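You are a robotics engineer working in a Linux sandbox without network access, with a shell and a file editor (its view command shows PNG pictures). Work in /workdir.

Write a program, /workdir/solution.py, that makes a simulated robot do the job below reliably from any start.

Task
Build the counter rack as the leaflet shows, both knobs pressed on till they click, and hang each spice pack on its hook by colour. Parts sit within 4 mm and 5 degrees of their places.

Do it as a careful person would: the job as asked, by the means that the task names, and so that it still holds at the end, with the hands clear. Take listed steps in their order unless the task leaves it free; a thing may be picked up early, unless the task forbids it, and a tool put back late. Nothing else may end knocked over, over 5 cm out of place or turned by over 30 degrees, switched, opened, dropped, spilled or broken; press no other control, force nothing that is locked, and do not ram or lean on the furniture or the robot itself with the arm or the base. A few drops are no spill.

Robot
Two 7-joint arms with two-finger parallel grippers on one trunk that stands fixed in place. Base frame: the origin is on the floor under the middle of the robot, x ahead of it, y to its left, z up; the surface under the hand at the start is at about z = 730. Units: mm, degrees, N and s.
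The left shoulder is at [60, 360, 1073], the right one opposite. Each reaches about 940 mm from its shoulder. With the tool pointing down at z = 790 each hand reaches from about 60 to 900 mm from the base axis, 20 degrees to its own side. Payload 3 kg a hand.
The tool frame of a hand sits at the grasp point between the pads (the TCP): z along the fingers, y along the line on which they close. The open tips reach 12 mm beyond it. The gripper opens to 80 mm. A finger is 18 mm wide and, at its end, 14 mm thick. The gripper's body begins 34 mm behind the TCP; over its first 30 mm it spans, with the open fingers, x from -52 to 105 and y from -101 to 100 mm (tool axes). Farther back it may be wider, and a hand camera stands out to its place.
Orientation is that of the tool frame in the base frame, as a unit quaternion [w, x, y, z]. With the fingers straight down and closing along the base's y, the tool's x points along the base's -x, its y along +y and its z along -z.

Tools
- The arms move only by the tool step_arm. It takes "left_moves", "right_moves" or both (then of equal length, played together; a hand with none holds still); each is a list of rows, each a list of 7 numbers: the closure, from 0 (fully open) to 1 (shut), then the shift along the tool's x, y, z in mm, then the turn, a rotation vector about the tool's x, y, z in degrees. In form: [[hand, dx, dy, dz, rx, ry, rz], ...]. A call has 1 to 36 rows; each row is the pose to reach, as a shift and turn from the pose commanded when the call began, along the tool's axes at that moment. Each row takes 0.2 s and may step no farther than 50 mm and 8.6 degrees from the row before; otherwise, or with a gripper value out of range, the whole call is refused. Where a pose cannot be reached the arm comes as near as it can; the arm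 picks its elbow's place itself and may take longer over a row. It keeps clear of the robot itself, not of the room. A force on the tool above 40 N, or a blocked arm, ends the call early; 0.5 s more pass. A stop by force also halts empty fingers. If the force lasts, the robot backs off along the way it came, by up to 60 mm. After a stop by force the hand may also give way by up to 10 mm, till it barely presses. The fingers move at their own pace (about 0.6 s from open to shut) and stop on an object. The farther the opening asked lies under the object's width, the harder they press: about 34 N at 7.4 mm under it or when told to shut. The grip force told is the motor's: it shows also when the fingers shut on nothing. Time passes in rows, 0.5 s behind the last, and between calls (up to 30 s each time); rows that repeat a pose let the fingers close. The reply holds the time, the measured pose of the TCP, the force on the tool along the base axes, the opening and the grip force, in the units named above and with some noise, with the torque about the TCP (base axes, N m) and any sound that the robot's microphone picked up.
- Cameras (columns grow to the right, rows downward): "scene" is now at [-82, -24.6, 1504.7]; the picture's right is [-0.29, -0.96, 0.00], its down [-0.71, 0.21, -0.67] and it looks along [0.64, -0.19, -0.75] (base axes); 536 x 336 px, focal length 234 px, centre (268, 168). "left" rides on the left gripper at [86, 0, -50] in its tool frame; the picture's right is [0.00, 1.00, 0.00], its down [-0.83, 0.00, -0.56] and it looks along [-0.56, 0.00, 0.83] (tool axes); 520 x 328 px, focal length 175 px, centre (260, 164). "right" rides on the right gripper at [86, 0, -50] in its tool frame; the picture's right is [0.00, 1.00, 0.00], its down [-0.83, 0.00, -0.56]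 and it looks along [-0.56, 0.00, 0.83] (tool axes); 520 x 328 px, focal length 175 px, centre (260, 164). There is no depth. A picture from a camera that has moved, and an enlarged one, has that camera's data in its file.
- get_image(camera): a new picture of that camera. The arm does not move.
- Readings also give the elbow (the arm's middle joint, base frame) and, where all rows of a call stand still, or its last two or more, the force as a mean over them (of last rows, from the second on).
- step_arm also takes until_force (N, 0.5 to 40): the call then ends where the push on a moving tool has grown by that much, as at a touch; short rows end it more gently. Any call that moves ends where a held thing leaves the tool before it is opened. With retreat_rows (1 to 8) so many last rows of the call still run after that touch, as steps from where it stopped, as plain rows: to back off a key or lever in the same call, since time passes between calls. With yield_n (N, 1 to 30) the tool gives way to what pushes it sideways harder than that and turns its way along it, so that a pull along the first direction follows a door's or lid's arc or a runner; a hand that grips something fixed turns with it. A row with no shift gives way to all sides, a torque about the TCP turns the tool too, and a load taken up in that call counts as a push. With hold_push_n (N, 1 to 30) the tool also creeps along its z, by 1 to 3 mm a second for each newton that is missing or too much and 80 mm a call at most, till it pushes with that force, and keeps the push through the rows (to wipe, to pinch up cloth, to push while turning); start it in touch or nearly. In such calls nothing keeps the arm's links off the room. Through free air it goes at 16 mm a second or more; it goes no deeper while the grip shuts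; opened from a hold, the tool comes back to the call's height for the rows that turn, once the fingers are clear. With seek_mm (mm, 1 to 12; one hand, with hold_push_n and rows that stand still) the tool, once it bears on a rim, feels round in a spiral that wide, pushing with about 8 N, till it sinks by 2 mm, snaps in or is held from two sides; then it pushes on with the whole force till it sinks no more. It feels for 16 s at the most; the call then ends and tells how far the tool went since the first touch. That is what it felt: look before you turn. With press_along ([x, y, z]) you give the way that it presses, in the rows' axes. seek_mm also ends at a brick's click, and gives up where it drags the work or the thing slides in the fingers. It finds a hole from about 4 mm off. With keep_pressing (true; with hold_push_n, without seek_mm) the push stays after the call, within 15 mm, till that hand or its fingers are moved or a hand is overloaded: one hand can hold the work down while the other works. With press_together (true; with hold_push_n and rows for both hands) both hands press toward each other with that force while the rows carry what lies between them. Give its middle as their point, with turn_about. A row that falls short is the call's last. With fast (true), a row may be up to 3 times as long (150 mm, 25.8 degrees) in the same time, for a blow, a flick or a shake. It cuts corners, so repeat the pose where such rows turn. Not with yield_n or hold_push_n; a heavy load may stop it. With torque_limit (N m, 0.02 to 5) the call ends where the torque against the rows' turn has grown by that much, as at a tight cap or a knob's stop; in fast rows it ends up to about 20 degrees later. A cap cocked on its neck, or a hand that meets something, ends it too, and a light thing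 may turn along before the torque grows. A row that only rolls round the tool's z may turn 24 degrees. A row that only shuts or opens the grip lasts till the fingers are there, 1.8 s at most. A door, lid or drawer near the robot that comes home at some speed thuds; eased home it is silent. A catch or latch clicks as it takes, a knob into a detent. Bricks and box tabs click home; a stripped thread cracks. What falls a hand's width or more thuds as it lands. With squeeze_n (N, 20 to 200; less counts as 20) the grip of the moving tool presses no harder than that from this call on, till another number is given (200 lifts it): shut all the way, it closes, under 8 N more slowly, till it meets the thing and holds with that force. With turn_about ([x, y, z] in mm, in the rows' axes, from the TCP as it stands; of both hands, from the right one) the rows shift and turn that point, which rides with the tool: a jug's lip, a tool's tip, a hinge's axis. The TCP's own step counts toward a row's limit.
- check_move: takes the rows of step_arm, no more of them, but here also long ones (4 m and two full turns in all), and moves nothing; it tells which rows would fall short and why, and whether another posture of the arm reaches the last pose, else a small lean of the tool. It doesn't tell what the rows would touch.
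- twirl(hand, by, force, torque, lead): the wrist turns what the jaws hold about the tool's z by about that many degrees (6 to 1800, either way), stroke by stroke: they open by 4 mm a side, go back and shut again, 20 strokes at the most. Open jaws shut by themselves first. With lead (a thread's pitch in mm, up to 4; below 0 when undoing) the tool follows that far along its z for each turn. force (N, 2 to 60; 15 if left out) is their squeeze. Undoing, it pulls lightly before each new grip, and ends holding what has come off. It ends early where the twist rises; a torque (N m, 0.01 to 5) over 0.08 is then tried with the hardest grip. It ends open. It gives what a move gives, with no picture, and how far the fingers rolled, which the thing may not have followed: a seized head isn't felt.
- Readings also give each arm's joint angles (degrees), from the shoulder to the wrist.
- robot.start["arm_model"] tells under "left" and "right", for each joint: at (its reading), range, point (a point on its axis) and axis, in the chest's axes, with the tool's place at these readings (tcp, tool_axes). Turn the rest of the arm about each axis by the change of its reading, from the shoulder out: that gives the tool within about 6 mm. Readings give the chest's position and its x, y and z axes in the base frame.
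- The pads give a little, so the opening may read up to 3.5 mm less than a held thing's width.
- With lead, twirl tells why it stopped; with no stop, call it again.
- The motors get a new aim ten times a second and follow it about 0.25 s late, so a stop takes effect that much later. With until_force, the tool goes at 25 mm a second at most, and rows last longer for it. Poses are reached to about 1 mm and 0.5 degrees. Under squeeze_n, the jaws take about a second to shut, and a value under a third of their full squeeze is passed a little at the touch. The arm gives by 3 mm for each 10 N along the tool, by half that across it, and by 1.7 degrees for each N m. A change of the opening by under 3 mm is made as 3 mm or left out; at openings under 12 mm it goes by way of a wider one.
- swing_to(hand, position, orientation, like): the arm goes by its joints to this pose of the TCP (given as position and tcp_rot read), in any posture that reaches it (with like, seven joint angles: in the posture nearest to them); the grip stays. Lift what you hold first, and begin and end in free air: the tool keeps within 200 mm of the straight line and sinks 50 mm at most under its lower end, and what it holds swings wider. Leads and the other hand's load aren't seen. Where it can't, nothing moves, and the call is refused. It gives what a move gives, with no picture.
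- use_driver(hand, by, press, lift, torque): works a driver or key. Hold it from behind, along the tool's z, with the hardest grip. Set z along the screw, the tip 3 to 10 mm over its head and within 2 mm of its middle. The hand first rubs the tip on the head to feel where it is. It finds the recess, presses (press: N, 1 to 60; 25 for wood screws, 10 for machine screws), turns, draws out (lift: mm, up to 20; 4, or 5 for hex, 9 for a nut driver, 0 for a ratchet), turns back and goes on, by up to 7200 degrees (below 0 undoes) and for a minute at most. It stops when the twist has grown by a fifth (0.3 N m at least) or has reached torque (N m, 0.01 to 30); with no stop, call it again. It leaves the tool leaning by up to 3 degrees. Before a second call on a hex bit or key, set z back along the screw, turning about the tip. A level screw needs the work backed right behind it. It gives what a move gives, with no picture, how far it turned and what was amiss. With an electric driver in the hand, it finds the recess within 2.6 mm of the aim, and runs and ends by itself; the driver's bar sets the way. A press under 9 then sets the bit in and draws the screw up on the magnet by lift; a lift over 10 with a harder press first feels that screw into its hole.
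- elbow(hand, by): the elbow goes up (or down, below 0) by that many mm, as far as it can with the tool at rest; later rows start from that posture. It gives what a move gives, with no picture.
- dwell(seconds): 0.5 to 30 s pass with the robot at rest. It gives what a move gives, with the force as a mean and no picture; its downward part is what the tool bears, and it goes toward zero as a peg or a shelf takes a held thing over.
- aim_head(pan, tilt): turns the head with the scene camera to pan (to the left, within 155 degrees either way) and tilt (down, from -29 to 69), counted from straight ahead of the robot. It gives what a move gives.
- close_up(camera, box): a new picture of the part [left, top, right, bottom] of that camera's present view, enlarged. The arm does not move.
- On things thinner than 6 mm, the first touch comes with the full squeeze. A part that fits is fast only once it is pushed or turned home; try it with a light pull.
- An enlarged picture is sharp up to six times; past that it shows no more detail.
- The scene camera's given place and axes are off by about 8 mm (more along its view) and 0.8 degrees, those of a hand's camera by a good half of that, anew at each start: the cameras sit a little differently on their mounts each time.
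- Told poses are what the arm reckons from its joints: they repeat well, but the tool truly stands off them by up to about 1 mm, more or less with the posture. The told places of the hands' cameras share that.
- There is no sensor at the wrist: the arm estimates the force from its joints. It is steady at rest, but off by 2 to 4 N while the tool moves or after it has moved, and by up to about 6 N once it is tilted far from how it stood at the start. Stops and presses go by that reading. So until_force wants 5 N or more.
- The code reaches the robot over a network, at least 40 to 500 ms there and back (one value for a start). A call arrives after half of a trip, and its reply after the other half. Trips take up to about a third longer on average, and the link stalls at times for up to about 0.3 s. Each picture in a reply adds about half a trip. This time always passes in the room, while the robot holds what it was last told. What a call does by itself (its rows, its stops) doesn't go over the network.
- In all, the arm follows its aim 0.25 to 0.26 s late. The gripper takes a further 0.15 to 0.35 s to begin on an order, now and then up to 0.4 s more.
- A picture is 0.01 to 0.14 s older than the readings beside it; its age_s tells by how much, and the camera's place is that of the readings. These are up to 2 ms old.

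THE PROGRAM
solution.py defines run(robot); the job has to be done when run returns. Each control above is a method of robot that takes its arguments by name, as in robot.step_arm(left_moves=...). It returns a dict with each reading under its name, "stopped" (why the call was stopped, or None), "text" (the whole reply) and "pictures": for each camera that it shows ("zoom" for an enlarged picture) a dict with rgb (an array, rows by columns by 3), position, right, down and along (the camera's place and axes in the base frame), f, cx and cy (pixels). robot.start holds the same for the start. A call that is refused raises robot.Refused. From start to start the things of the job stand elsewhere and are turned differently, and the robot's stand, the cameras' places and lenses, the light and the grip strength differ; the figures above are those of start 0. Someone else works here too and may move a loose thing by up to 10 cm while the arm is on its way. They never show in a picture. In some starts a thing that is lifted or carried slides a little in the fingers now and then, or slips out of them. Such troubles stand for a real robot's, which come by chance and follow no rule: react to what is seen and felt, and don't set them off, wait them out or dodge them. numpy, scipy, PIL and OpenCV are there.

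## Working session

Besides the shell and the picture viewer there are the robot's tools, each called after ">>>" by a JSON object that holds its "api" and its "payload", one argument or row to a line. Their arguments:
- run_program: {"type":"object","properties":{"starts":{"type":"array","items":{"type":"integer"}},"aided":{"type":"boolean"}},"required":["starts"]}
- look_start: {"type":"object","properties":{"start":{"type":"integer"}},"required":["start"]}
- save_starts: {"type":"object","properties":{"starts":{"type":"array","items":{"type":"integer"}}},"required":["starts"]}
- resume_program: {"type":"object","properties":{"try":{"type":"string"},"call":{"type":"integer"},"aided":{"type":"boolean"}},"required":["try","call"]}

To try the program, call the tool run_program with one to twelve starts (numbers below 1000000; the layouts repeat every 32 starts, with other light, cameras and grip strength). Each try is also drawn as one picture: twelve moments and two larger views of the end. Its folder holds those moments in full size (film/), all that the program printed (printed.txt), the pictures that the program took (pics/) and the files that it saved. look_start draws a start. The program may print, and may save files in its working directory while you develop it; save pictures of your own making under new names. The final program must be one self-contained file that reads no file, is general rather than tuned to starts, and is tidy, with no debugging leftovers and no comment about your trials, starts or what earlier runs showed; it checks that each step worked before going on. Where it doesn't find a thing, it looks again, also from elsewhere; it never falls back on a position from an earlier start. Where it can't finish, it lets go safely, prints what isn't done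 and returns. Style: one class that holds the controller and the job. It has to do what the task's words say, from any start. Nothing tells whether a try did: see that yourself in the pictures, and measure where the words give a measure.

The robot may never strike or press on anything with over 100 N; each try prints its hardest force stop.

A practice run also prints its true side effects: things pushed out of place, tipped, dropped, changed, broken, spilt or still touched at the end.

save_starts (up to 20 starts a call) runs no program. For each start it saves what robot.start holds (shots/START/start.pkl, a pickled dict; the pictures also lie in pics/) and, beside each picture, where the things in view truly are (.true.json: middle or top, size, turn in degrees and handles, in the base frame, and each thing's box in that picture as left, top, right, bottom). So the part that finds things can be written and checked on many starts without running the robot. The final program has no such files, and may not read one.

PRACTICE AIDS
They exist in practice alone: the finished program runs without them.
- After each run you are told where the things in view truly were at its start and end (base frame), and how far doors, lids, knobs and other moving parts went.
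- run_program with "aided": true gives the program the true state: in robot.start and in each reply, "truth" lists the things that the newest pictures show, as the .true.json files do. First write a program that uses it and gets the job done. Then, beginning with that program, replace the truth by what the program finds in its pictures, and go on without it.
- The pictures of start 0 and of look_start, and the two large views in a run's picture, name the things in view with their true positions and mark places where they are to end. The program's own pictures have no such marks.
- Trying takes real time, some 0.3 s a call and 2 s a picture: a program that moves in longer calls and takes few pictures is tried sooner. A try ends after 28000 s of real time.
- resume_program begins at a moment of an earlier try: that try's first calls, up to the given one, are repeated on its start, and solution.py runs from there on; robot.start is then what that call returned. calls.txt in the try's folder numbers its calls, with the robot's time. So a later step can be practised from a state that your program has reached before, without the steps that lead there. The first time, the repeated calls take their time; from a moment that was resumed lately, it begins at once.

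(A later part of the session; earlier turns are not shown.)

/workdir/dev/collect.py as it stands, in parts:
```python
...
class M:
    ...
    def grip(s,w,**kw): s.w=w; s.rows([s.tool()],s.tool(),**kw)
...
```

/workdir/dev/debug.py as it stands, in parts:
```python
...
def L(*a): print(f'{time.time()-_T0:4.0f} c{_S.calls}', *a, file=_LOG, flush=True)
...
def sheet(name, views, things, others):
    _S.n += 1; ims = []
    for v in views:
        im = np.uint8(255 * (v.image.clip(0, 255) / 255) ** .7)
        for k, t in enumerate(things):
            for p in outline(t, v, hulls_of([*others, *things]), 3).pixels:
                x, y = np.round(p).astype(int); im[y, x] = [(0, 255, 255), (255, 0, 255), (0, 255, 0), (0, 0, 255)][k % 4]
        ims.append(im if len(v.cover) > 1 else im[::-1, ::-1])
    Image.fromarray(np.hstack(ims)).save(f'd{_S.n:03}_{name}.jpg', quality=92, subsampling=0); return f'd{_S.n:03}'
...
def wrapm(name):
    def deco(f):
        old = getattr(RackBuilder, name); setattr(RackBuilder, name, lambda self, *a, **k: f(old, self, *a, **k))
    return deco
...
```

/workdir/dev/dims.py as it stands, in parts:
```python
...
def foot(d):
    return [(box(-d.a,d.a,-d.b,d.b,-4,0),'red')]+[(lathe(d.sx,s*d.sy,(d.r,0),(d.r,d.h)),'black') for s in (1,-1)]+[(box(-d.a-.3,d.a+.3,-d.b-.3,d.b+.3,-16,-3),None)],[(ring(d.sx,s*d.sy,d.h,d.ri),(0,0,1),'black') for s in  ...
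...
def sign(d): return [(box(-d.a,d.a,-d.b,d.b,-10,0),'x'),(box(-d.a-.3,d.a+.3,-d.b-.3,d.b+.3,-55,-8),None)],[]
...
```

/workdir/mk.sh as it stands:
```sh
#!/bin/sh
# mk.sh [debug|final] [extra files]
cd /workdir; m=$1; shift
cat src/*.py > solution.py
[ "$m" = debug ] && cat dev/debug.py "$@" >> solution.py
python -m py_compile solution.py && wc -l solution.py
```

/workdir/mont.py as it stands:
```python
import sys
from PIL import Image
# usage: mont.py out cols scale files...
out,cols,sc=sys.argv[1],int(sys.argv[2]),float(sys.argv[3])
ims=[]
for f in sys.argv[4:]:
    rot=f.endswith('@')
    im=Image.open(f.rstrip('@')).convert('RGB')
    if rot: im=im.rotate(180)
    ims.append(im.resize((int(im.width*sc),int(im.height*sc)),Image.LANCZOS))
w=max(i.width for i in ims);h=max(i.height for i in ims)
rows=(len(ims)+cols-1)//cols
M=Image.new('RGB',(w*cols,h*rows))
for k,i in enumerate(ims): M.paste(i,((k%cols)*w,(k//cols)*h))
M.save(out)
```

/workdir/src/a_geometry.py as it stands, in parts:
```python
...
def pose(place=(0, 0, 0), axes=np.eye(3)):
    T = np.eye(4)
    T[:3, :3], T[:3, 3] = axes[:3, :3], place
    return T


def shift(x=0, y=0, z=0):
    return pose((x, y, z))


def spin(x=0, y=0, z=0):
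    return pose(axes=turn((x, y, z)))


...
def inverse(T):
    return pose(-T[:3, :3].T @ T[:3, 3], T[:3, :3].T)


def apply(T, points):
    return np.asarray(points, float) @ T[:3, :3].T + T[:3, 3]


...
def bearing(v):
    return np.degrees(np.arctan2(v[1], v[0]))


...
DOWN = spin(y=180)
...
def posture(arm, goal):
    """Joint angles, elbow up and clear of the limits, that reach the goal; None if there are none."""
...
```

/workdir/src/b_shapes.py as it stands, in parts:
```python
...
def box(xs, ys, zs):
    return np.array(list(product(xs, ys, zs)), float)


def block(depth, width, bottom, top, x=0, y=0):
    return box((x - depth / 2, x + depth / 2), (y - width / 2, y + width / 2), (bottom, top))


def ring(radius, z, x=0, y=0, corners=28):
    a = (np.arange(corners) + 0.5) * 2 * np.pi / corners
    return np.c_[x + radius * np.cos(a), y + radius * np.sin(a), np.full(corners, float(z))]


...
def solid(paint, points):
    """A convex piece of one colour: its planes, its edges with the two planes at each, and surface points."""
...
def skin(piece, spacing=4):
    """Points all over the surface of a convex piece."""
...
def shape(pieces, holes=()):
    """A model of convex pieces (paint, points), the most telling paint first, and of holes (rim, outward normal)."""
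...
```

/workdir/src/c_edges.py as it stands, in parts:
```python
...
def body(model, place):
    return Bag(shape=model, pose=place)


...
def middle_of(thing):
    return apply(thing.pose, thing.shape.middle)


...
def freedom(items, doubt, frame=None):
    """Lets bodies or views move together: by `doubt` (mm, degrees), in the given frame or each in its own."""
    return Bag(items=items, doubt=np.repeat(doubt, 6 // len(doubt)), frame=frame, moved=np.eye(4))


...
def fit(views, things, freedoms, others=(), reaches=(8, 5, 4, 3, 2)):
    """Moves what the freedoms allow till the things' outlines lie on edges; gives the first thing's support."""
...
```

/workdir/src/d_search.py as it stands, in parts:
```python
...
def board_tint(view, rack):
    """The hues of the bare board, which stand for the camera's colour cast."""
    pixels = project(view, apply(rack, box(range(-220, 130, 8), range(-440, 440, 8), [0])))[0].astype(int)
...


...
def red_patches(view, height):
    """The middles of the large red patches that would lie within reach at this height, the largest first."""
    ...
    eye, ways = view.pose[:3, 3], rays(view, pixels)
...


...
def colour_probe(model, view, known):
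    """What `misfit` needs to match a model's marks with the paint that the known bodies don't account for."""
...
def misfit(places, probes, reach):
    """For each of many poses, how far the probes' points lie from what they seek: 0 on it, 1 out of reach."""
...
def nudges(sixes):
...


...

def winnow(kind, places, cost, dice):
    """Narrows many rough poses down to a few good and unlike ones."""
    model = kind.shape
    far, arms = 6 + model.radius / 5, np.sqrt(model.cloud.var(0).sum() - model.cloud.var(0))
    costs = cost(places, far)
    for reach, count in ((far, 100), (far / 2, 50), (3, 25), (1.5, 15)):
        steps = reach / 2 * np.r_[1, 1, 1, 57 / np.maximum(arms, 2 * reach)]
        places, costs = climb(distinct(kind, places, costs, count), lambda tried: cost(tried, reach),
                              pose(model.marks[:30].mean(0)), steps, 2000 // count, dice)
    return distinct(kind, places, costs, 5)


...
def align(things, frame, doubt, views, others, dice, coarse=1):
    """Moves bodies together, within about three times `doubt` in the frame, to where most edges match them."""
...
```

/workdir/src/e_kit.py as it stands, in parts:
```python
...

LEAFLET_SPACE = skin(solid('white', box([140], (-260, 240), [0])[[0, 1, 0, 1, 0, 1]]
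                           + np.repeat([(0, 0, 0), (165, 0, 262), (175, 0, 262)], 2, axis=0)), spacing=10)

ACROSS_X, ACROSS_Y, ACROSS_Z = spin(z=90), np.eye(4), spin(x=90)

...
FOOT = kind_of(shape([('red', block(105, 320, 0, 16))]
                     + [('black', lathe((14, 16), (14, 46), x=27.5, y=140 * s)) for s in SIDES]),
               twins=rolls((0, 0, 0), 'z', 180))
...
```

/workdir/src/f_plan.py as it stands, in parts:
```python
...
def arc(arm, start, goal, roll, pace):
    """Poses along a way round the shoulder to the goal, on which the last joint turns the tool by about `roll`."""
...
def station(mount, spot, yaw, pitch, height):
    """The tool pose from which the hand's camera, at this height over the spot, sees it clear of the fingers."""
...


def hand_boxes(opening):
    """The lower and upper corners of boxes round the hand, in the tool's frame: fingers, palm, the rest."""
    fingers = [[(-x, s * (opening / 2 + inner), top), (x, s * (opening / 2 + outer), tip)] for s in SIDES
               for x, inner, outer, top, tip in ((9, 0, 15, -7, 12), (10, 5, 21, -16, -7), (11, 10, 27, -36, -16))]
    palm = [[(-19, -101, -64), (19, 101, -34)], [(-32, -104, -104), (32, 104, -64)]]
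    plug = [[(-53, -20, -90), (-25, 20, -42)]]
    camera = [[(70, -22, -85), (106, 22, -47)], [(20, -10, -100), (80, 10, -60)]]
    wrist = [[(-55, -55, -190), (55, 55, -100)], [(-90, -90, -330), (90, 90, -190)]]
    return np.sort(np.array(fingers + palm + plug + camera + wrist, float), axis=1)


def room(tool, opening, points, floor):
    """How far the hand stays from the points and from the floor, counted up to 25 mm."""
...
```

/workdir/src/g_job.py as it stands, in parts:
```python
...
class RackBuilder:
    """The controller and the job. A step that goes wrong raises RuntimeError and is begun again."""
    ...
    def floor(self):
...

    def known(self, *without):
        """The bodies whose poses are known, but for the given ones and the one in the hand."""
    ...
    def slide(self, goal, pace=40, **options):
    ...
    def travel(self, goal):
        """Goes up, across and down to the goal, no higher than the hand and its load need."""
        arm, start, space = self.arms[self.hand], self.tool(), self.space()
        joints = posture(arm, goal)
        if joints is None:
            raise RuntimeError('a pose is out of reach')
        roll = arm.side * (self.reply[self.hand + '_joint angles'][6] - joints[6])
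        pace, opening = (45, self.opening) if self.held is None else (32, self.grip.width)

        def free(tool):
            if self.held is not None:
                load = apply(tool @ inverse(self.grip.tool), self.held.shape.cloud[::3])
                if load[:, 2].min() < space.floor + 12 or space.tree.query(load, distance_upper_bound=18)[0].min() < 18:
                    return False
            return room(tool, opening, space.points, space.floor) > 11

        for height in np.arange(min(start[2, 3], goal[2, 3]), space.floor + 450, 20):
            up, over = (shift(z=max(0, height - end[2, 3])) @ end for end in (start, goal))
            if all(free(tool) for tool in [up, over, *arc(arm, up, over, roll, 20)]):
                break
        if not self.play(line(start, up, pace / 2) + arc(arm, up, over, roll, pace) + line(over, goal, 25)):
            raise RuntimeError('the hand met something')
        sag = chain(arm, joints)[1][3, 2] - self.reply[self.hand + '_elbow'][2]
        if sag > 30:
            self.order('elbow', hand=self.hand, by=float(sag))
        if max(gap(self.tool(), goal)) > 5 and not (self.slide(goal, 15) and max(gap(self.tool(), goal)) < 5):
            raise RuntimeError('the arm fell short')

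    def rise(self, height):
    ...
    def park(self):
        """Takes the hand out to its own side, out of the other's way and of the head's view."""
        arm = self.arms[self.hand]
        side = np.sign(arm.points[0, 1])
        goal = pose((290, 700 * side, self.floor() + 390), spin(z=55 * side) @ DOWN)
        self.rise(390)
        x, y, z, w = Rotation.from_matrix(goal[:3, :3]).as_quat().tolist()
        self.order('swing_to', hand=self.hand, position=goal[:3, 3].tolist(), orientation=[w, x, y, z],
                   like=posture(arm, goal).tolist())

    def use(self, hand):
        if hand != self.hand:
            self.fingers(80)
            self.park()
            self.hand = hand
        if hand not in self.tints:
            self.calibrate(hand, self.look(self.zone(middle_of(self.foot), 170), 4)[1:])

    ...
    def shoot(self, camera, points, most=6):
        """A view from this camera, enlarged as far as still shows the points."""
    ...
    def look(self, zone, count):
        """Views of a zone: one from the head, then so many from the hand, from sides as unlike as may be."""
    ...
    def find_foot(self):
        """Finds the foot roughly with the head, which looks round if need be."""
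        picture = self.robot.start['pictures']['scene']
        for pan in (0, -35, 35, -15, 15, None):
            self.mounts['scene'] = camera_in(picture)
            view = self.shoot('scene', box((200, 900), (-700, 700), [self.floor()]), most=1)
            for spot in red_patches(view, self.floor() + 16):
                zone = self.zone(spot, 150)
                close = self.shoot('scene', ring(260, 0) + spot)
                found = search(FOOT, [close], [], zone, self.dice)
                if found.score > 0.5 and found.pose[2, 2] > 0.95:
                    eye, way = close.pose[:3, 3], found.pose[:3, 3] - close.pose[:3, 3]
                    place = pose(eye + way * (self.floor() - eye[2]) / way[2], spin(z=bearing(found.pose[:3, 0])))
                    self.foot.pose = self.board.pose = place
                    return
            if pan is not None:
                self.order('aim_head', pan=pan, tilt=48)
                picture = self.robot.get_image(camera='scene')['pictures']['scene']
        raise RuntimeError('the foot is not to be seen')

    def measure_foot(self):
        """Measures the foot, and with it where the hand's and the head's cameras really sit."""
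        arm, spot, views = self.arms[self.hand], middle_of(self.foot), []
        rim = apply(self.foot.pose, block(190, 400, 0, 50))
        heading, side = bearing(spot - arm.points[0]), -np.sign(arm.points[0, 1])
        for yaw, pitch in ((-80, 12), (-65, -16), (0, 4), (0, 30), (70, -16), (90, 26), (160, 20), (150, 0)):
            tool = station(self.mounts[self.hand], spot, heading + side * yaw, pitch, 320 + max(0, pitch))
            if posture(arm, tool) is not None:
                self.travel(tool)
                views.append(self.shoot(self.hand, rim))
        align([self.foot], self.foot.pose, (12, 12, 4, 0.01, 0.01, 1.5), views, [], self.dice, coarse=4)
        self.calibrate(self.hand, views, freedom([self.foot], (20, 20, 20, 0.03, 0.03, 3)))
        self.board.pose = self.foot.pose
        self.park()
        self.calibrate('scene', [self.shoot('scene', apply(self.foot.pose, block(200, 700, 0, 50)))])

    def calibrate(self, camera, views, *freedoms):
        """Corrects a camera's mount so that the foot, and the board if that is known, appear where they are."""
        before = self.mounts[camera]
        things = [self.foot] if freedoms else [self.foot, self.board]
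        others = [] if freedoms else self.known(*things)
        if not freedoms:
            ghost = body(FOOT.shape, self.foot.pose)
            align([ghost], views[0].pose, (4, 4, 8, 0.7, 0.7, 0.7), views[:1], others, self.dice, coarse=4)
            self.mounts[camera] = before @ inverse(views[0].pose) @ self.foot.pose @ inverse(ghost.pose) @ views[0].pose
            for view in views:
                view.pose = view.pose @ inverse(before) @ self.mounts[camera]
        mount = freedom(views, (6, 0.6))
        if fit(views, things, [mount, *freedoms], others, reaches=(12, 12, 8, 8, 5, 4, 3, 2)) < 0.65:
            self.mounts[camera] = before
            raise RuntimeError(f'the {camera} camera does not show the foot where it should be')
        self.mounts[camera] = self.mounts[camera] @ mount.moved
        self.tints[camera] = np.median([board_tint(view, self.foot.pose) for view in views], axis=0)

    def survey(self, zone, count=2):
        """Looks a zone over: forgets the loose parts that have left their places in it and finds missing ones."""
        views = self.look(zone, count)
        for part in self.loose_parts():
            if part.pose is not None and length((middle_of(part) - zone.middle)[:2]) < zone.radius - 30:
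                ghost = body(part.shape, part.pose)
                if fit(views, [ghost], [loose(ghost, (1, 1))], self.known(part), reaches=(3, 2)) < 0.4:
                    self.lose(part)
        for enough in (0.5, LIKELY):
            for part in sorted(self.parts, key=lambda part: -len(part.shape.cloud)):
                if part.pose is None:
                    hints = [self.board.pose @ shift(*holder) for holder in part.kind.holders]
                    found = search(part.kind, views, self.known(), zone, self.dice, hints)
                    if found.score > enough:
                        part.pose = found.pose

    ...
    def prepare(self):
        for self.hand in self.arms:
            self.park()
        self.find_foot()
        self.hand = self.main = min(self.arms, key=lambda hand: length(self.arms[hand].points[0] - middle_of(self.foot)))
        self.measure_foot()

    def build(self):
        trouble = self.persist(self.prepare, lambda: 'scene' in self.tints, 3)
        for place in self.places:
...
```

View /workdir/runs/008_start0/film.png

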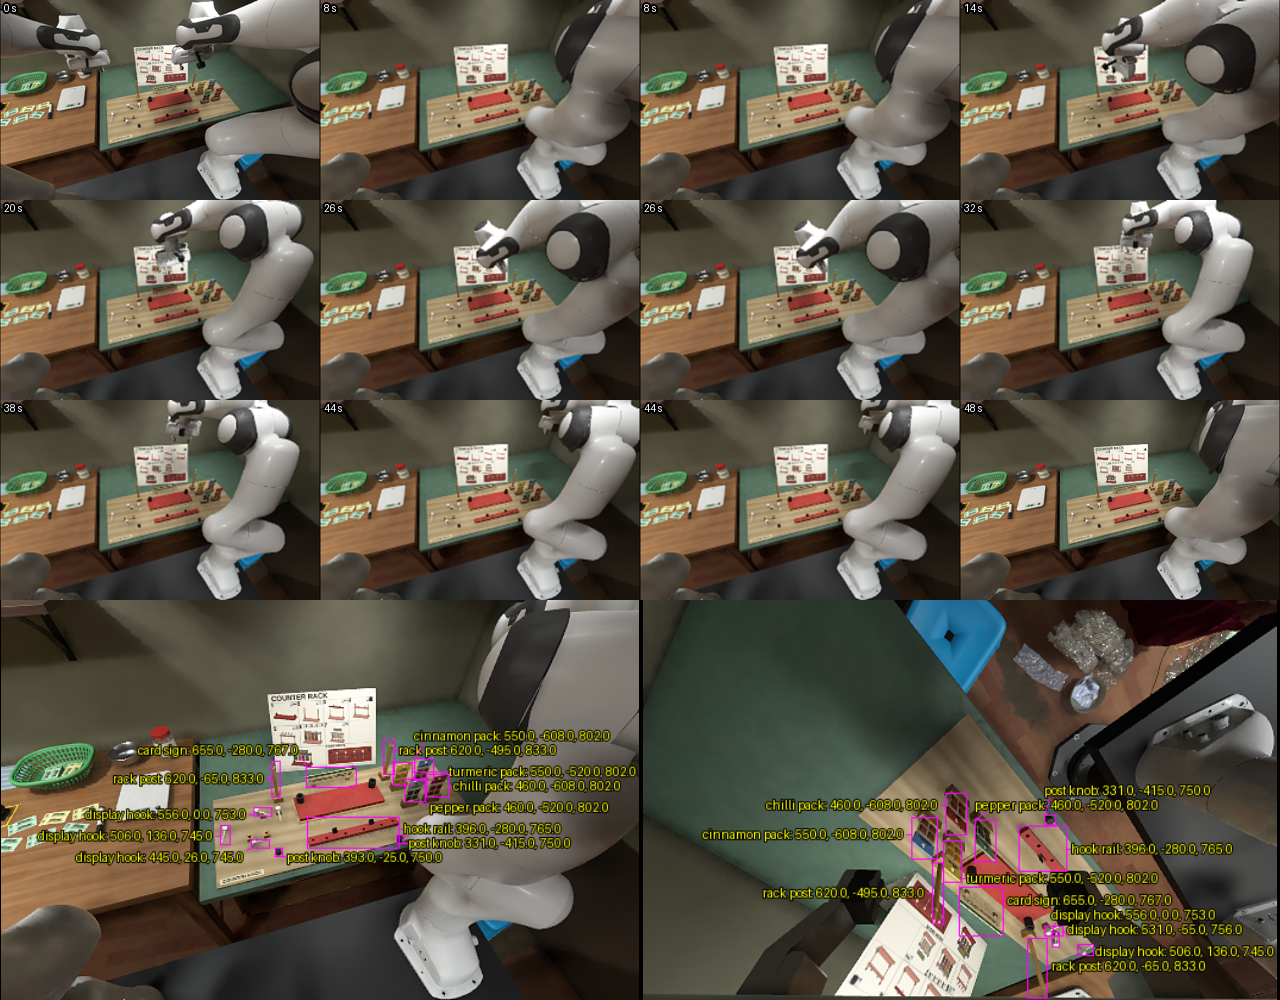

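```bash
cd /workdir && cat > dev/x_up.py <<'E'
def run(robot):
    _S.me = s = RackBuilder(robot)
    if robot.start['time_s']>1:
        r=robot.step_arm(right_moves=[[0,0,0,-3*k,0,0,0] for k in range(1,36)]); print(r['text'][:900])
    r=robot.aim_head(pan=-20,tilt=5); Image.fromarray(np.asarray(robot.get_image(camera='scene')['pictures']['scene']['rgb'])).save('up.png')
E
./mk.sh debug dev/x_up.py
```

```text
1594 solution.py
```

>>> {"api": "resume_program", "payload": {
  "try": "008_start0",
  "call": 21
}}

```text
start 0: the program crashed; ended at 32 s after 0 calls; force stops 0; side effects: none; picture: runs/009_start0/film.png
truly, at the start (base frame, mm): rack post middle [620.0, -65.0, 833.0], turned -90.0 degrees; rack post middle [620.0, -495.0, 833.0], turned -90.0 degrees; hook rail middle [396.0, -280.0, 765.0], turned -90.0 degrees; display hook middle [531.0, -55.0, 756.0], turned -90.0 degrees; pepper pack middle [460.0, -520.0, 802.0], turned -90.0 degrees; display hook middle [445.0, 26.0, 745.0], turned 13.0 degrees; turmeric pack middle [550.0, -520.0, 802.0], turned -90.0 degrees; display hook middle [556.0, 0.0, 753.0], turned -36.0 degrees; chilli pack middle [460.0, -608.0, 802.0], turned -90.0 degrees; display hook middle [506.0, 136.0, 745.0], turned -115.0 degrees; cinnamon pack middle [550.0, -608.0, 802.0], turned -90.0 degrees; card sign middle [655.0, -280.0, 767.0], turned -90.0 degrees; post knob middle [393.0, -25.0, 750.0], turned 77.0 degrees; post knob middle [331.0, -415.0, 750.0], turned -167.0 degrees; kitchen scale tare button middle [664.0, 345.0, 779.0], slid to -0.0 (shut 0.0, open 2.0); rack foot middle [548.0, -280.0, 763.0], turned -90.0 degrees
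truly, at the end (base frame, mm): rack post middle [620.0, -65.0, 833.0], turned -90.0 degrees; rack post middle [620.0, -495.0, 833.0], turned -90.0 degrees; hook rail middle [396.0, -280.0, 765.0], turned -90.0 degrees; display hook middle [531.0, -55.0, 756.0], turned -90.0 degrees; pepper pack middle [460.0, -520.0, 802.0], turned -90.0 degrees; display hook middle [445.0, 26.0, 745.0], turned 13.0 degrees; turmeric pack middle [550.0, -520.0, 802.0], turned -90.0 degrees; display hook middle [556.0, 0.0, 753.0], turned -36.0 degrees; chilli pack middle [460.0, -608.0, 802.0], turned -90.0 degrees; display hook middle [506.0, 136.0, 745.0], turned -115.0 degrees; cinnamon pack middle [550.0, -608.0, 802.0], turned -90.0 degrees; card sign middle [655.0, -280.0, 767.0], turned -90.0 degrees; post knob middle [393.0, -25.0, 750.0], turned 77.0 degrees; post knob middle [331.0, -415.0, 750.0], turned -167.0 degrees; counter rack leaflet middle [841.0, -308.0, 863.0], turned -99.0 degrees; rack foot middle [548.0, -280.0, 763.0], turned -90.0 degrees
truly, parts that move: kitchen scale tare button slides from 0 (shut) to 2 (open) mm: -0 at the start, -0 to -0 on the way, -0 at the end
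Traceback (most recent call last):
  File "solution.py", line 1591, in run
    _S.me = s = RackBuilder(robot)
                ~~~~~~~~~~~^^^^^^^
  File "solution.py", line 969, in __init__
    self.mounts = {hand: inverse(arm.tool) @ camera_in(robot.start['pictures'][hand])
                                                       ~~~~~~~~~~~~~~~~~~~~~~~^^^^^^
KeyError: 'right'
```

```bash
cd /workdir && cat > solution.py <<'E'
import numpy as np
from PIL import Image
def run(robot):
    r=robot.step_arm(right_moves=[[0,0,0,-3*k,0,0,0] for k in range(1,36)]); print(r['text'][:400],r['right_position'],r['right_elbow'],r['right_joint angles'])
    r=robot.aim_head(pan=-20,tilt=5); Image.fromarray(np.asarray(robot.get_image(camera='scene')['pictures']['scene']['rgb'])).save('up.png')
E
python mont.py /tmp/b.png 4 0.7 shots/{0,1,2,3,4,5,6,7,8,9,10,11,12,13,14,15,16,17,18,19}/pics/000_scene.png
```

```text
(no output)
```

>>> {"api": "resume_program", "payload": {
  "try": "008_start0",
  "call": 21
}}

```text
start 0: the program ran to its end; ended at 40 s after 3 calls; force stops 0; side effects: none; picture: runs/010_start0/film.png
truly, at the start (base frame, mm): rack post middle [620.0, -65.0, 833.0], turned -90.0 degrees; rack post middle [620.0, -495.0, 833.0], turned -90.0 degrees; hook rail middle [396.0, -280.0, 765.0], turned -90.0 degrees; display hook middle [531.0, -55.0, 756.0], turned -90.0 degrees; pepper pack middle [460.0, -520.0, 802.0], turned -90.0 degrees; display hook middle [445.0, 26.0, 745.0], turned 13.0 degrees; turmeric pack middle [550.0, -520.0, 802.0], turned -90.0 degrees; display hook middle [556.0, 0.0, 753.0], turned -36.0 degrees; chilli pack middle [460.0, -608.0, 802.0], turned -90.0 degrees; display hook middle [506.0, 136.0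, 745.0], turned -115.0 degrees; cinnamon pack middle [550.0, -608.0, 802.0], turned -90.0 degrees; card sign middle [655.0, -280.0, 767.0], turned -90.0 degrees; post knob middle [393.0, -25.0, 750.0], turned 77.0 degrees; post knob middle [331.0, -415.0, 750.0], turned -167.0 degrees; kitchen scale tare button middle [664.0, 345.0, 779.0], slid to -0.0 (shut 0.0, open 2.0); rack foot middle [548.0, -280.0, 763.0], turned -90.0 degrees
truly, at the end (base frame, mm): rack post middle [620.0, -65.0, 833.0], turned -90.0 degrees; rack post middle [620.0, -495.0, 833.0], turned -90.0 degrees; hook rail middle [396.0, -280.0, 765.0], turned -90.0 degrees; display hook middle [531.0, -55.0, 756.0], turned -90.0 degrees; pepper pack middle [460.0, -520.0, 802.0], turned -90.0 degrees; display hook middle [445.0, 26.0, 745.0], turned 13.0 degrees; turmeric pack middle [550.0, -520.0, 802.0], turned -90.0 degrees; chilli pack middle [460.0, -608.0, 802.0], turned -90.0 degrees; display hook middle [506.0, 136.0, 745.0], turned -115.0 degrees; cinnamon pack middle [550.0, -608.0, 802.0], turned -90.0 degrees; card sign middle [655.0, -280.0, 767.0], turned -90.0 degrees; post knob middle [393.0, -25.0, 750.0], turned 77.0 degrees; post knob middle [331.0, -415.0, 750.0], turned -167.0 degrees; counter rack leaflet middle [841.0, -308.0, 863.0], turned -99.0 degrees; film stand work board middle [915.0, -460.0, 1431.0], turned -90.0 degrees; film stand base middle [925.0, -460.0, 1488.0], turned -90.0 degrees
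truly, parts that move: kitchen scale tare button slides from 0 (shut) to 2 (open) mm: -0 at the start, -0 to -0 on the way, -0 at the end
time_s: 38.0
left_position: [290.0, 699.9, 1129.9]
left_tcp_rot: [0.0, -0.461, 0.887, -0.001]
left_wrist_force: [0.7, -0.6, -0.6]
left_wrist_torque: [-0.02, 0.12, -0.01]
left_grip_width: 80.0
left_grip_force: 0.2
left_joint angles: [-57.2, -26.3, 1.1, 136.6, 0.6, 69.8, -1.5]
left_elbow: [26.1, 302.8, 1393.0]
right_position: [721.0, -361.7, 1105.5]
right_tcp_rot: [0.0, 0.982, -0.187, -0.003]
right_ [721.0, -361.7, 1105.5] [244.0, -398.8, 1340.0] [-24.6, 21.6, 29.6, 87.1, -10.9, 74.4, -152.1]
```

View /workdir/runs/010_start0/up.png

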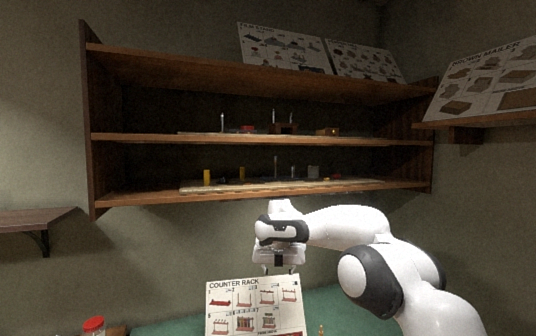

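View /tmp/b.png

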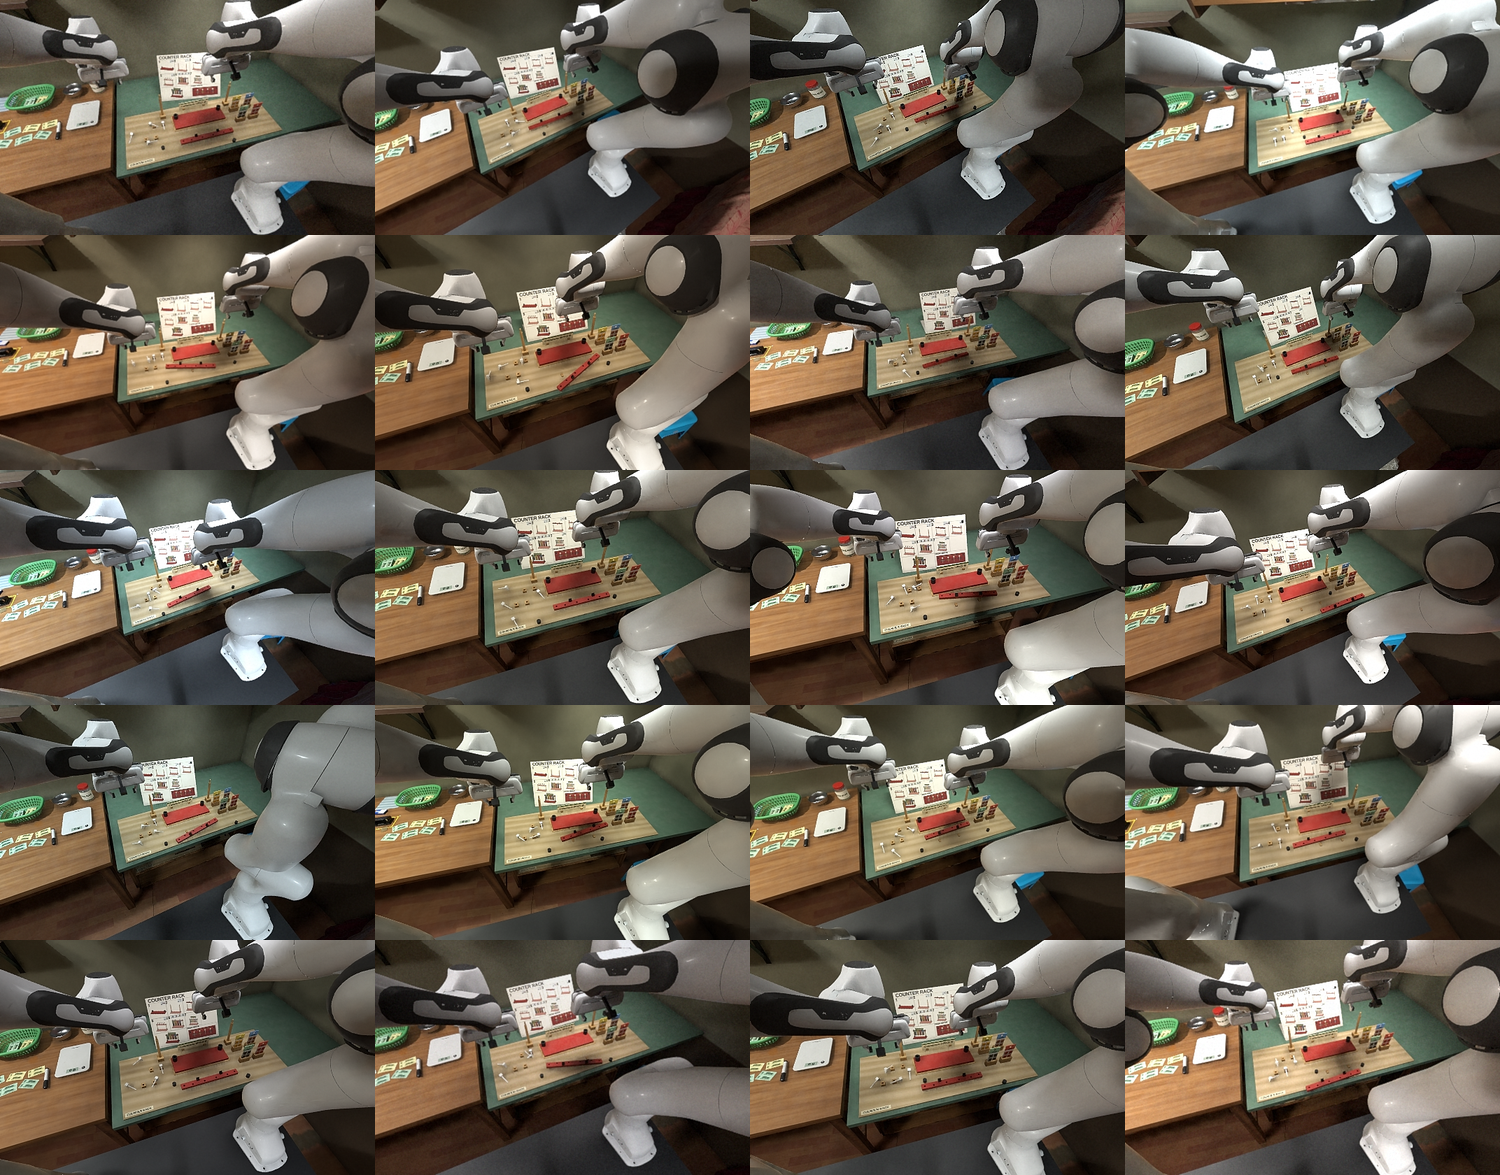

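```bash
cd /workdir && python - <<'E'
import json,glob,numpy as np
d=json.load(open(sorted(glob.glob('runs/010_start0/pics/*scene.json'))[-1]))
R=np.c_[d['right'],d['down'],d['along']]; p=np.array(d['position']); print(p)
for px in ((95,216),(250,205),(425,193)):
    w=R@[(px[0]-d['cx'])/d['f'],(px[1]-d['cy'])/d['f'],1]
    print([np.round(p+w*(z-p[2])/w[2]) for z in (1400,1408)])
E
python - <<'E'
s=open('/workdir/src/e_kit.py').read()
i=s.index('LEAFLET_SPACE ='); j=s.index('ACROSS_X,')
s=s[:i]+'''# Behind the board the leaflet leans on its stand, and higher up there is a wall shelf.
OFF_LIMITS = np.r_[skin(solid('white', np.r_[block(0, 500, 0, 0, 140, -10), block(10, 500, 262, 262, 310, -10)]), 10),
                   skin(solid('wood', box((185, 300), (-600, 600), (660, 760))), 30)]

'''+s[j:]
open('/workdir/src/e_kit.py','w').write(s)
s=open('/workdir/src/f_plan.py').read()
s=s.replace("[(-55, -55, -190), (55, 55, -100)], [(-90, -90, -330), (90, 90, -190)]","[(-55, -55, -300), (55, 55, -100)], [(-90, -90, -265), (90, 90, -150)]")
open('/workdir/src/f_plan.py','w').write(s)
s=open('/workdir/src/d_search.py').read()
s=s.replace('''def winnow(kind, places, cost, dice):
    """Narrows many rough poses down to a few good and unlike ones."""''','''def winnow(kind, places, cost, dice, free=1):
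    """Narrows many rough poses down to a few good and unlike ones, changing them along the free axes."""''')
s=s.replace("57 / np.maximum(arms, 2 * reach)]\n","57 / np.maximum(arms, 2 * reach)] * free\n")
open('/workdir/src/d_search.py','w').write(s)
s=open('/workdir/src/g_job.py').read()
s=s.replace("LEAFLET_SPACE","OFF_LIMITS")
i=s.index("            for spot in red_patches"); j=s.index("            if pan is not None")
s=s[:i]+'''            for spot in red_patches(view, self.floor()):
                close, level = self.shoot('scene', ring(230, 0) + spot), np.array([1, 1, 0.1, 0, 0, 1])
                probes = [colour_probe(FOOT.shape, close, [])]
                places = pose(spot) @ nudges(self.dice.uniform(-90, 90, (8000, 6)) * level)
                place = winnow(FOOT, places, lambda tried, reach: misfit(tried, probes, 2 * reach), self.dice, level)[0]
                found = body(FOOT.shape, place)
                if fit([close], [found], [freedom([found], (20, 20, 20, 0.5, 0.5, 5))]) > 0.6:
                    eye, way = close.pose[:3, 3], found.pose[:3, 3] - close.pose[:3, 3]
                    place = pose(eye + way * (self.floor() - eye[2]) / way[2], spin(z=bearing(found.pose[:3, 0])))
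                    self.foot.pose = self.board.pose = place
                    return
'''+s[j:]
i=s.index("    def measure_foot"); j=s.index("    def survey")
s=s[:i]+'''    def measure_foot(self):
        """Measures the foot from all round and by a touch, and with it where the hand's camera really sits."""
        arm, spot, space, views = self.arms[self.hand], middle_of(self.foot), self.space(), []
        heading, side = bearing(spot - arm.points[0]), -np.sign(arm.points[0, 1])
        for yaw, pitch in ((-85, 15), (-65, -14), (0, 32), (70, -14), (150, 25), (90, 28), (0, 0)):
            tool = station(self.mounts[self.hand], spot, heading + side * yaw, pitch, 310)
            if posture(arm, tool) is not None and room(tool, 80, space.points, space.floor) > 20:
                self.travel(tool)
                views.append(self.shoot(self.hand, apply(self.foot.pose, block(190, 400, 0, 50))))
        align([self.foot], self.foot.pose, (12, 12, 4, 0.01, 0.01, 1.5), views, [], self.dice, coarse=4)
        self.calibrate(self.hand, views, [self.foot], freedom([self.foot], (20, 20, 20, 0.02, 0.02, 3)))
        self.board.pose = self.foot.pose
        self.foot.pose = shift(z=self.feel_foot()) @ self.foot.pose
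        self.calibrate(self.hand, views, [self.foot], freedom([self.foot], (5, 5, 0.1, 0.02, 0.02, 1)))
        self.board.pose = self.foot.pose

    def feel_foot(self):
        """Touches the foot lightly; gives how much higher it is than it looked."""
        touching = self.foot.pose @ shift(z=16 + 12) @ DOWN
        self.opening = 30
        self.travel(shift(z=12) @ touching)
        missed = self.slide(shift(z=-9) @ touching, 1, until_force=7)
        higher = self.tool()[2, 3] - touching[2, 3]
        self.rise(100)
        return 0 if missed or abs(higher) > 5 else higher

    def calibrate(self, camera, views, things, *freedoms):
        """Corrects a camera's mount, and its views, so that the things appear where they are."""
        mount = freedom(views, (6, 0.6))
        if fit(views, things, [mount, *freedoms], self.known(self.board, *things), (12, 12, 8, 8, 5, 4, 3, 2)) < 0.65:
            raise RuntimeError(f'the {camera} camera does not show the foot where it should be')
        self.remount(camera, views, mount.moved)
        self.tints[camera] = np.median([board_tint(view, self.foot.pose) for view in views], axis=0)

    def remount(self, camera, views, change):
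        self.mounts[camera] = self.mounts[camera] @ change
        for view in views:
            view.pose = view.pose @ change

    def adopt(self, camera, views):
        """Calibrates a further camera on the foot and the board, once these are known."""
        ghost, eye = body(FOOT.shape, self.foot.pose), views[0].pose
        align([ghost], eye, (4, 4, 10, 0.7, 0.7, 0.7), views[:1], self.known(self.foot), self.dice, coarse=4)
        self.remount(camera, views, inverse(eye) @ self.foot.pose @ inverse(ghost.pose) @ eye)
        self.calibrate(camera, views, [self.foot, self.board])

'''+s[j:]
s=s.replace("self.calibrate(hand, self.look(","self.adopt(hand, self.look(")
s=s.replace('''        self.measure_foot()
''','''        self.measure_foot()
        self.park()
        self.adopt('scene', [self.shoot('scene', apply(self.foot.pose, block(200, 380, 0, 50, y=y))) for y in (0, 220, -220)])
''')
s=s.replace('''        goal = pose((290, 700 * side, self.floor() + 390), spin(z=55 * side) @ DOWN)
        self.rise(390)
''','''        goal = pose((290, 700 * side, self.floor() + 350), spin(z=55 * side) @ DOWN)
        if self.foot.pose is not None:
            return self.travel(goal)
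        self.rise(310)
''')
s=s.replace('''        for height in np.arange(min(start[2, 3], goal[2, 3]), space.floor + 450, 20):
            up, over = (shift(z=max(0, height - end[2, 3])) @ end for end in (start, goal))
            if all(free(tool) for tool in [up, over, *arc(arm, up, over, roll, 20)]):
                break
''','''        ways = []
        unseen = any(part.pose is None for part in self.parts)
        for height in np.arange(space.floor + (220 if unseen else 40), space.floor + 400, 20):
            if not ways or height > min(start[2, 3], goal[2, 3]):
                up, over = (shift(z=max(0, height - end[2, 3])) @ end for end in (start, goal))
                ways.append((min(clearance(tool) for tool in [up, *arc(arm, up, over, roll, 25)]), up, over))
                if ways[-1][0] > 11:
                    break
        _, up, over = max(ways, key=lambda way: way[0])
''')
s=s.replace('''        def free(tool):
            if self.held is not None:
                load = apply(tool @ inverse(self.grip.tool), self.held.shape.cloud[::3])
                if load[:, 2].min() < space.floor + 12 or space.tree.query(load, distance_upper_bound=18)[0].min() < 18:
                    return False
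            return room(tool, opening, space.points, space.floor) > 11
''','''        def clearance(tool):
            gaps = [room(tool, opening, space.points, space.floor)]
            if self.held is not None:
                load = apply(tool @ inverse(self.grip.tool), self.held.shape.cloud[::3])
                gaps += [load[:, 2].min() - space.floor, space.tree.query(load, distance_upper_bound=20)[0].min() - 7]
            return min(gaps)
''')
open('/workdir/src/g_job.py','w').write(s)
s=open('/workdir/dev/debug.py').read()
s=s.replace("ims.append(im if len(v.cover) > 1 else im[::-1, ::-1])","ims.append(im[4:332, 8:528] if len(v.cover) > 1 else im[::-1, ::-1])")
s=s.replace('''def run(robot):
    _S.me = s = RackBuilder(robot)
''','''@wrapm('feel_foot')
def _(old, s):
    h = old(s); L('feel', h); return h
RESUME = None
def run(robot):
    if RESUME:
        st = pickle.load(open(RESUME, 'rb')); r = dict(robot.dwell(seconds=0.5)); _S.calls = 1
        r['pictures'] = {k: {**p, 'rgb': np.zeros(p['rgb'], np.uint8)} for k, p in st['lenses'].items()}
        robot.start = r; globals()['arm_from'] = lambda start, hand: st['arms'][hand]
    _S.me = s = RackBuilder(robot)
    if RESUME:
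        s.mounts, s.tints, s.hand, s.opening, s.foot.pose, s.board.pose = (st[k] for k in ('mounts', 'tints', 'hand', 'opening', 'foot', 'board'))
        for p, x in zip(s.parts, st['parts']): p.pose, p.last, p.tries = x
        for pl, k in zip(s.places, st['places']): pl.part = s.parts[k[0]] if k else None
''')
open('/workdir/dev/debug.py','w').write(s)
E
./mk.sh debug
```

```text
[ -67.9  -35.1 1579.3]
[array([ 655.,  187., 1400.]), array([ 622.,  177., 1408.])]
[array([ 629., -229., 1400.]), array([ 598., -221., 1408.])]
[array([ 580., -936., 1400.]), array([ 551., -896., 1408.])]
1625 solution.py
```

>>> {"api": "run_program", "payload": {
  "starts": [0]
}}

```text
start 0: the program ran to its end; ended at 34 s after 19 calls; force stops 0; side effects: none; picture: runs/011_start0/film.png
truly, at the start (base frame, mm): rack post middle [620.0, -65.0, 833.0], turned -90.0 degrees; rack post middle [620.0, -495.0, 833.0], turned -90.0 degrees; hook rail middle [396.0, -280.0, 765.0], turned -90.0 degrees; display hook middle [531.0, -55.0, 756.0], turned -90.0 degrees; pepper pack middle [460.0, -520.0, 802.0], turned -90.0 degrees; display hook middle [445.0, 26.0, 745.0], turned 13.0 degrees; turmeric pack middle [550.0, -520.0, 802.0], turned -90.0 degrees; display hook middle [556.0, 0.0, 753.0], turned -36.0 degrees; chilli pack middle [460.0, -608.0, 802.0], turned -90.0 degrees; display hook middle [506.0, 136.0, 745.0], turned -115.0 degrees; cinnamon pack middle [550.0, -608.0, 802.0], turned -90.0 degrees; card sign middle [655.0, -280.0, 767.0], turned -90.0 degrees; post knob middle [393.0, -25.0, 750.0], turned 77.0 degrees; post knob middle [331.0, -415.0, 750.0], turned -167.0 degrees; kitchen scale tare button middle [664.0, 345.0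, 779.0], slid to -0.0 (shut 0.0, open 2.0); rack foot middle [548.0, -280.0, 763.0], turned -90.0 degrees
truly, at the end (base frame, mm): rack post middle [620.0, -65.0, 833.0], turned -90.0 degrees; rack post middle [620.0, -495.0, 833.0], turned -90.0 degrees; hook rail middle [396.0, -280.0, 765.0], turned -90.0 degrees; display hook middle [531.0, -55.0, 756.0], turned -90.0 degrees; pepper pack middle [460.0, -520.0, 802.0], turned -90.0 degrees; display hook middle [445.0, 26.0, 745.0], turned 13.0 degrees; turmeric pack middle [550.0, -520.0, 802.0], turned -90.0 degrees; display hook middle [556.0, 0.0, 753.0], turned -36.0 degrees; chilli pack middle [460.0, -608.0, 802.0], turned -90.0 degrees; display hook middle [506.0, 136.0, 745.0], turned -115.0 degrees; cinnamon pack middle [550.0, -608.0, 802.0], turned -90.0 degrees; card sign middle [655.0, -280.0, 767.0], turned -90.0 degrees; post knob middle [393.0, -25.0, 750.0], turned 77.0 degrees; post knob middle [331.0, -415.0, 750.0], turned -167.0 degrees; counter rack work board middle [505.0, -280.0, 753.0], turned -90.0 degrees; rack foot middle [548.0, -280.0, 763.0], turned -90.0 degrees
truly, parts that move: kitchen scale tare button slides from 0 (shut) to 2 (open) mm: -0 at the start, -0 to -0 on the way, -0 at the end
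le "solution.py", line 1518, in <lambda>
    old = getattr(RackBuilder, name); setattr(RackBuilder, name, lambda self, *a, **k: f(old, self, *a, **k))
                                                                                       ~^^^^^^^^^^^^^^^^^^^^
  File "solution.py", line 1546, in _
    try: old(s, cam, views, *f)
         ~~~^^^^^^^^^^^^^^^^^^^
  File "solution.py", line 1214, in calibrate
    if fit(views, things, [mount, *freedoms], self.known(self.board, *things), (12, 12, 8, 8, 5, 4, 3, 2)) < 0.65:
       ~~~^^^^^^^^^^^^^^^^^^^^^^^^^^^^^^^^^^^^^^^^^^^^^^^^^^^^^^^^^^^^^^^^^^^^^^^^^^^^^^^^^^^^^^^^^^^^^^^^
  File "solution.py", line 1522, in <lambda>
    old = globals()[name]; globals()[name] = lambda *a, **k: f(old, *a, **k)
                                                             ~^^^^^^^^^^^^^^
TypeError: _() takes from 4 to 5 positional arguments but 6 were given

50s cpu 3
```

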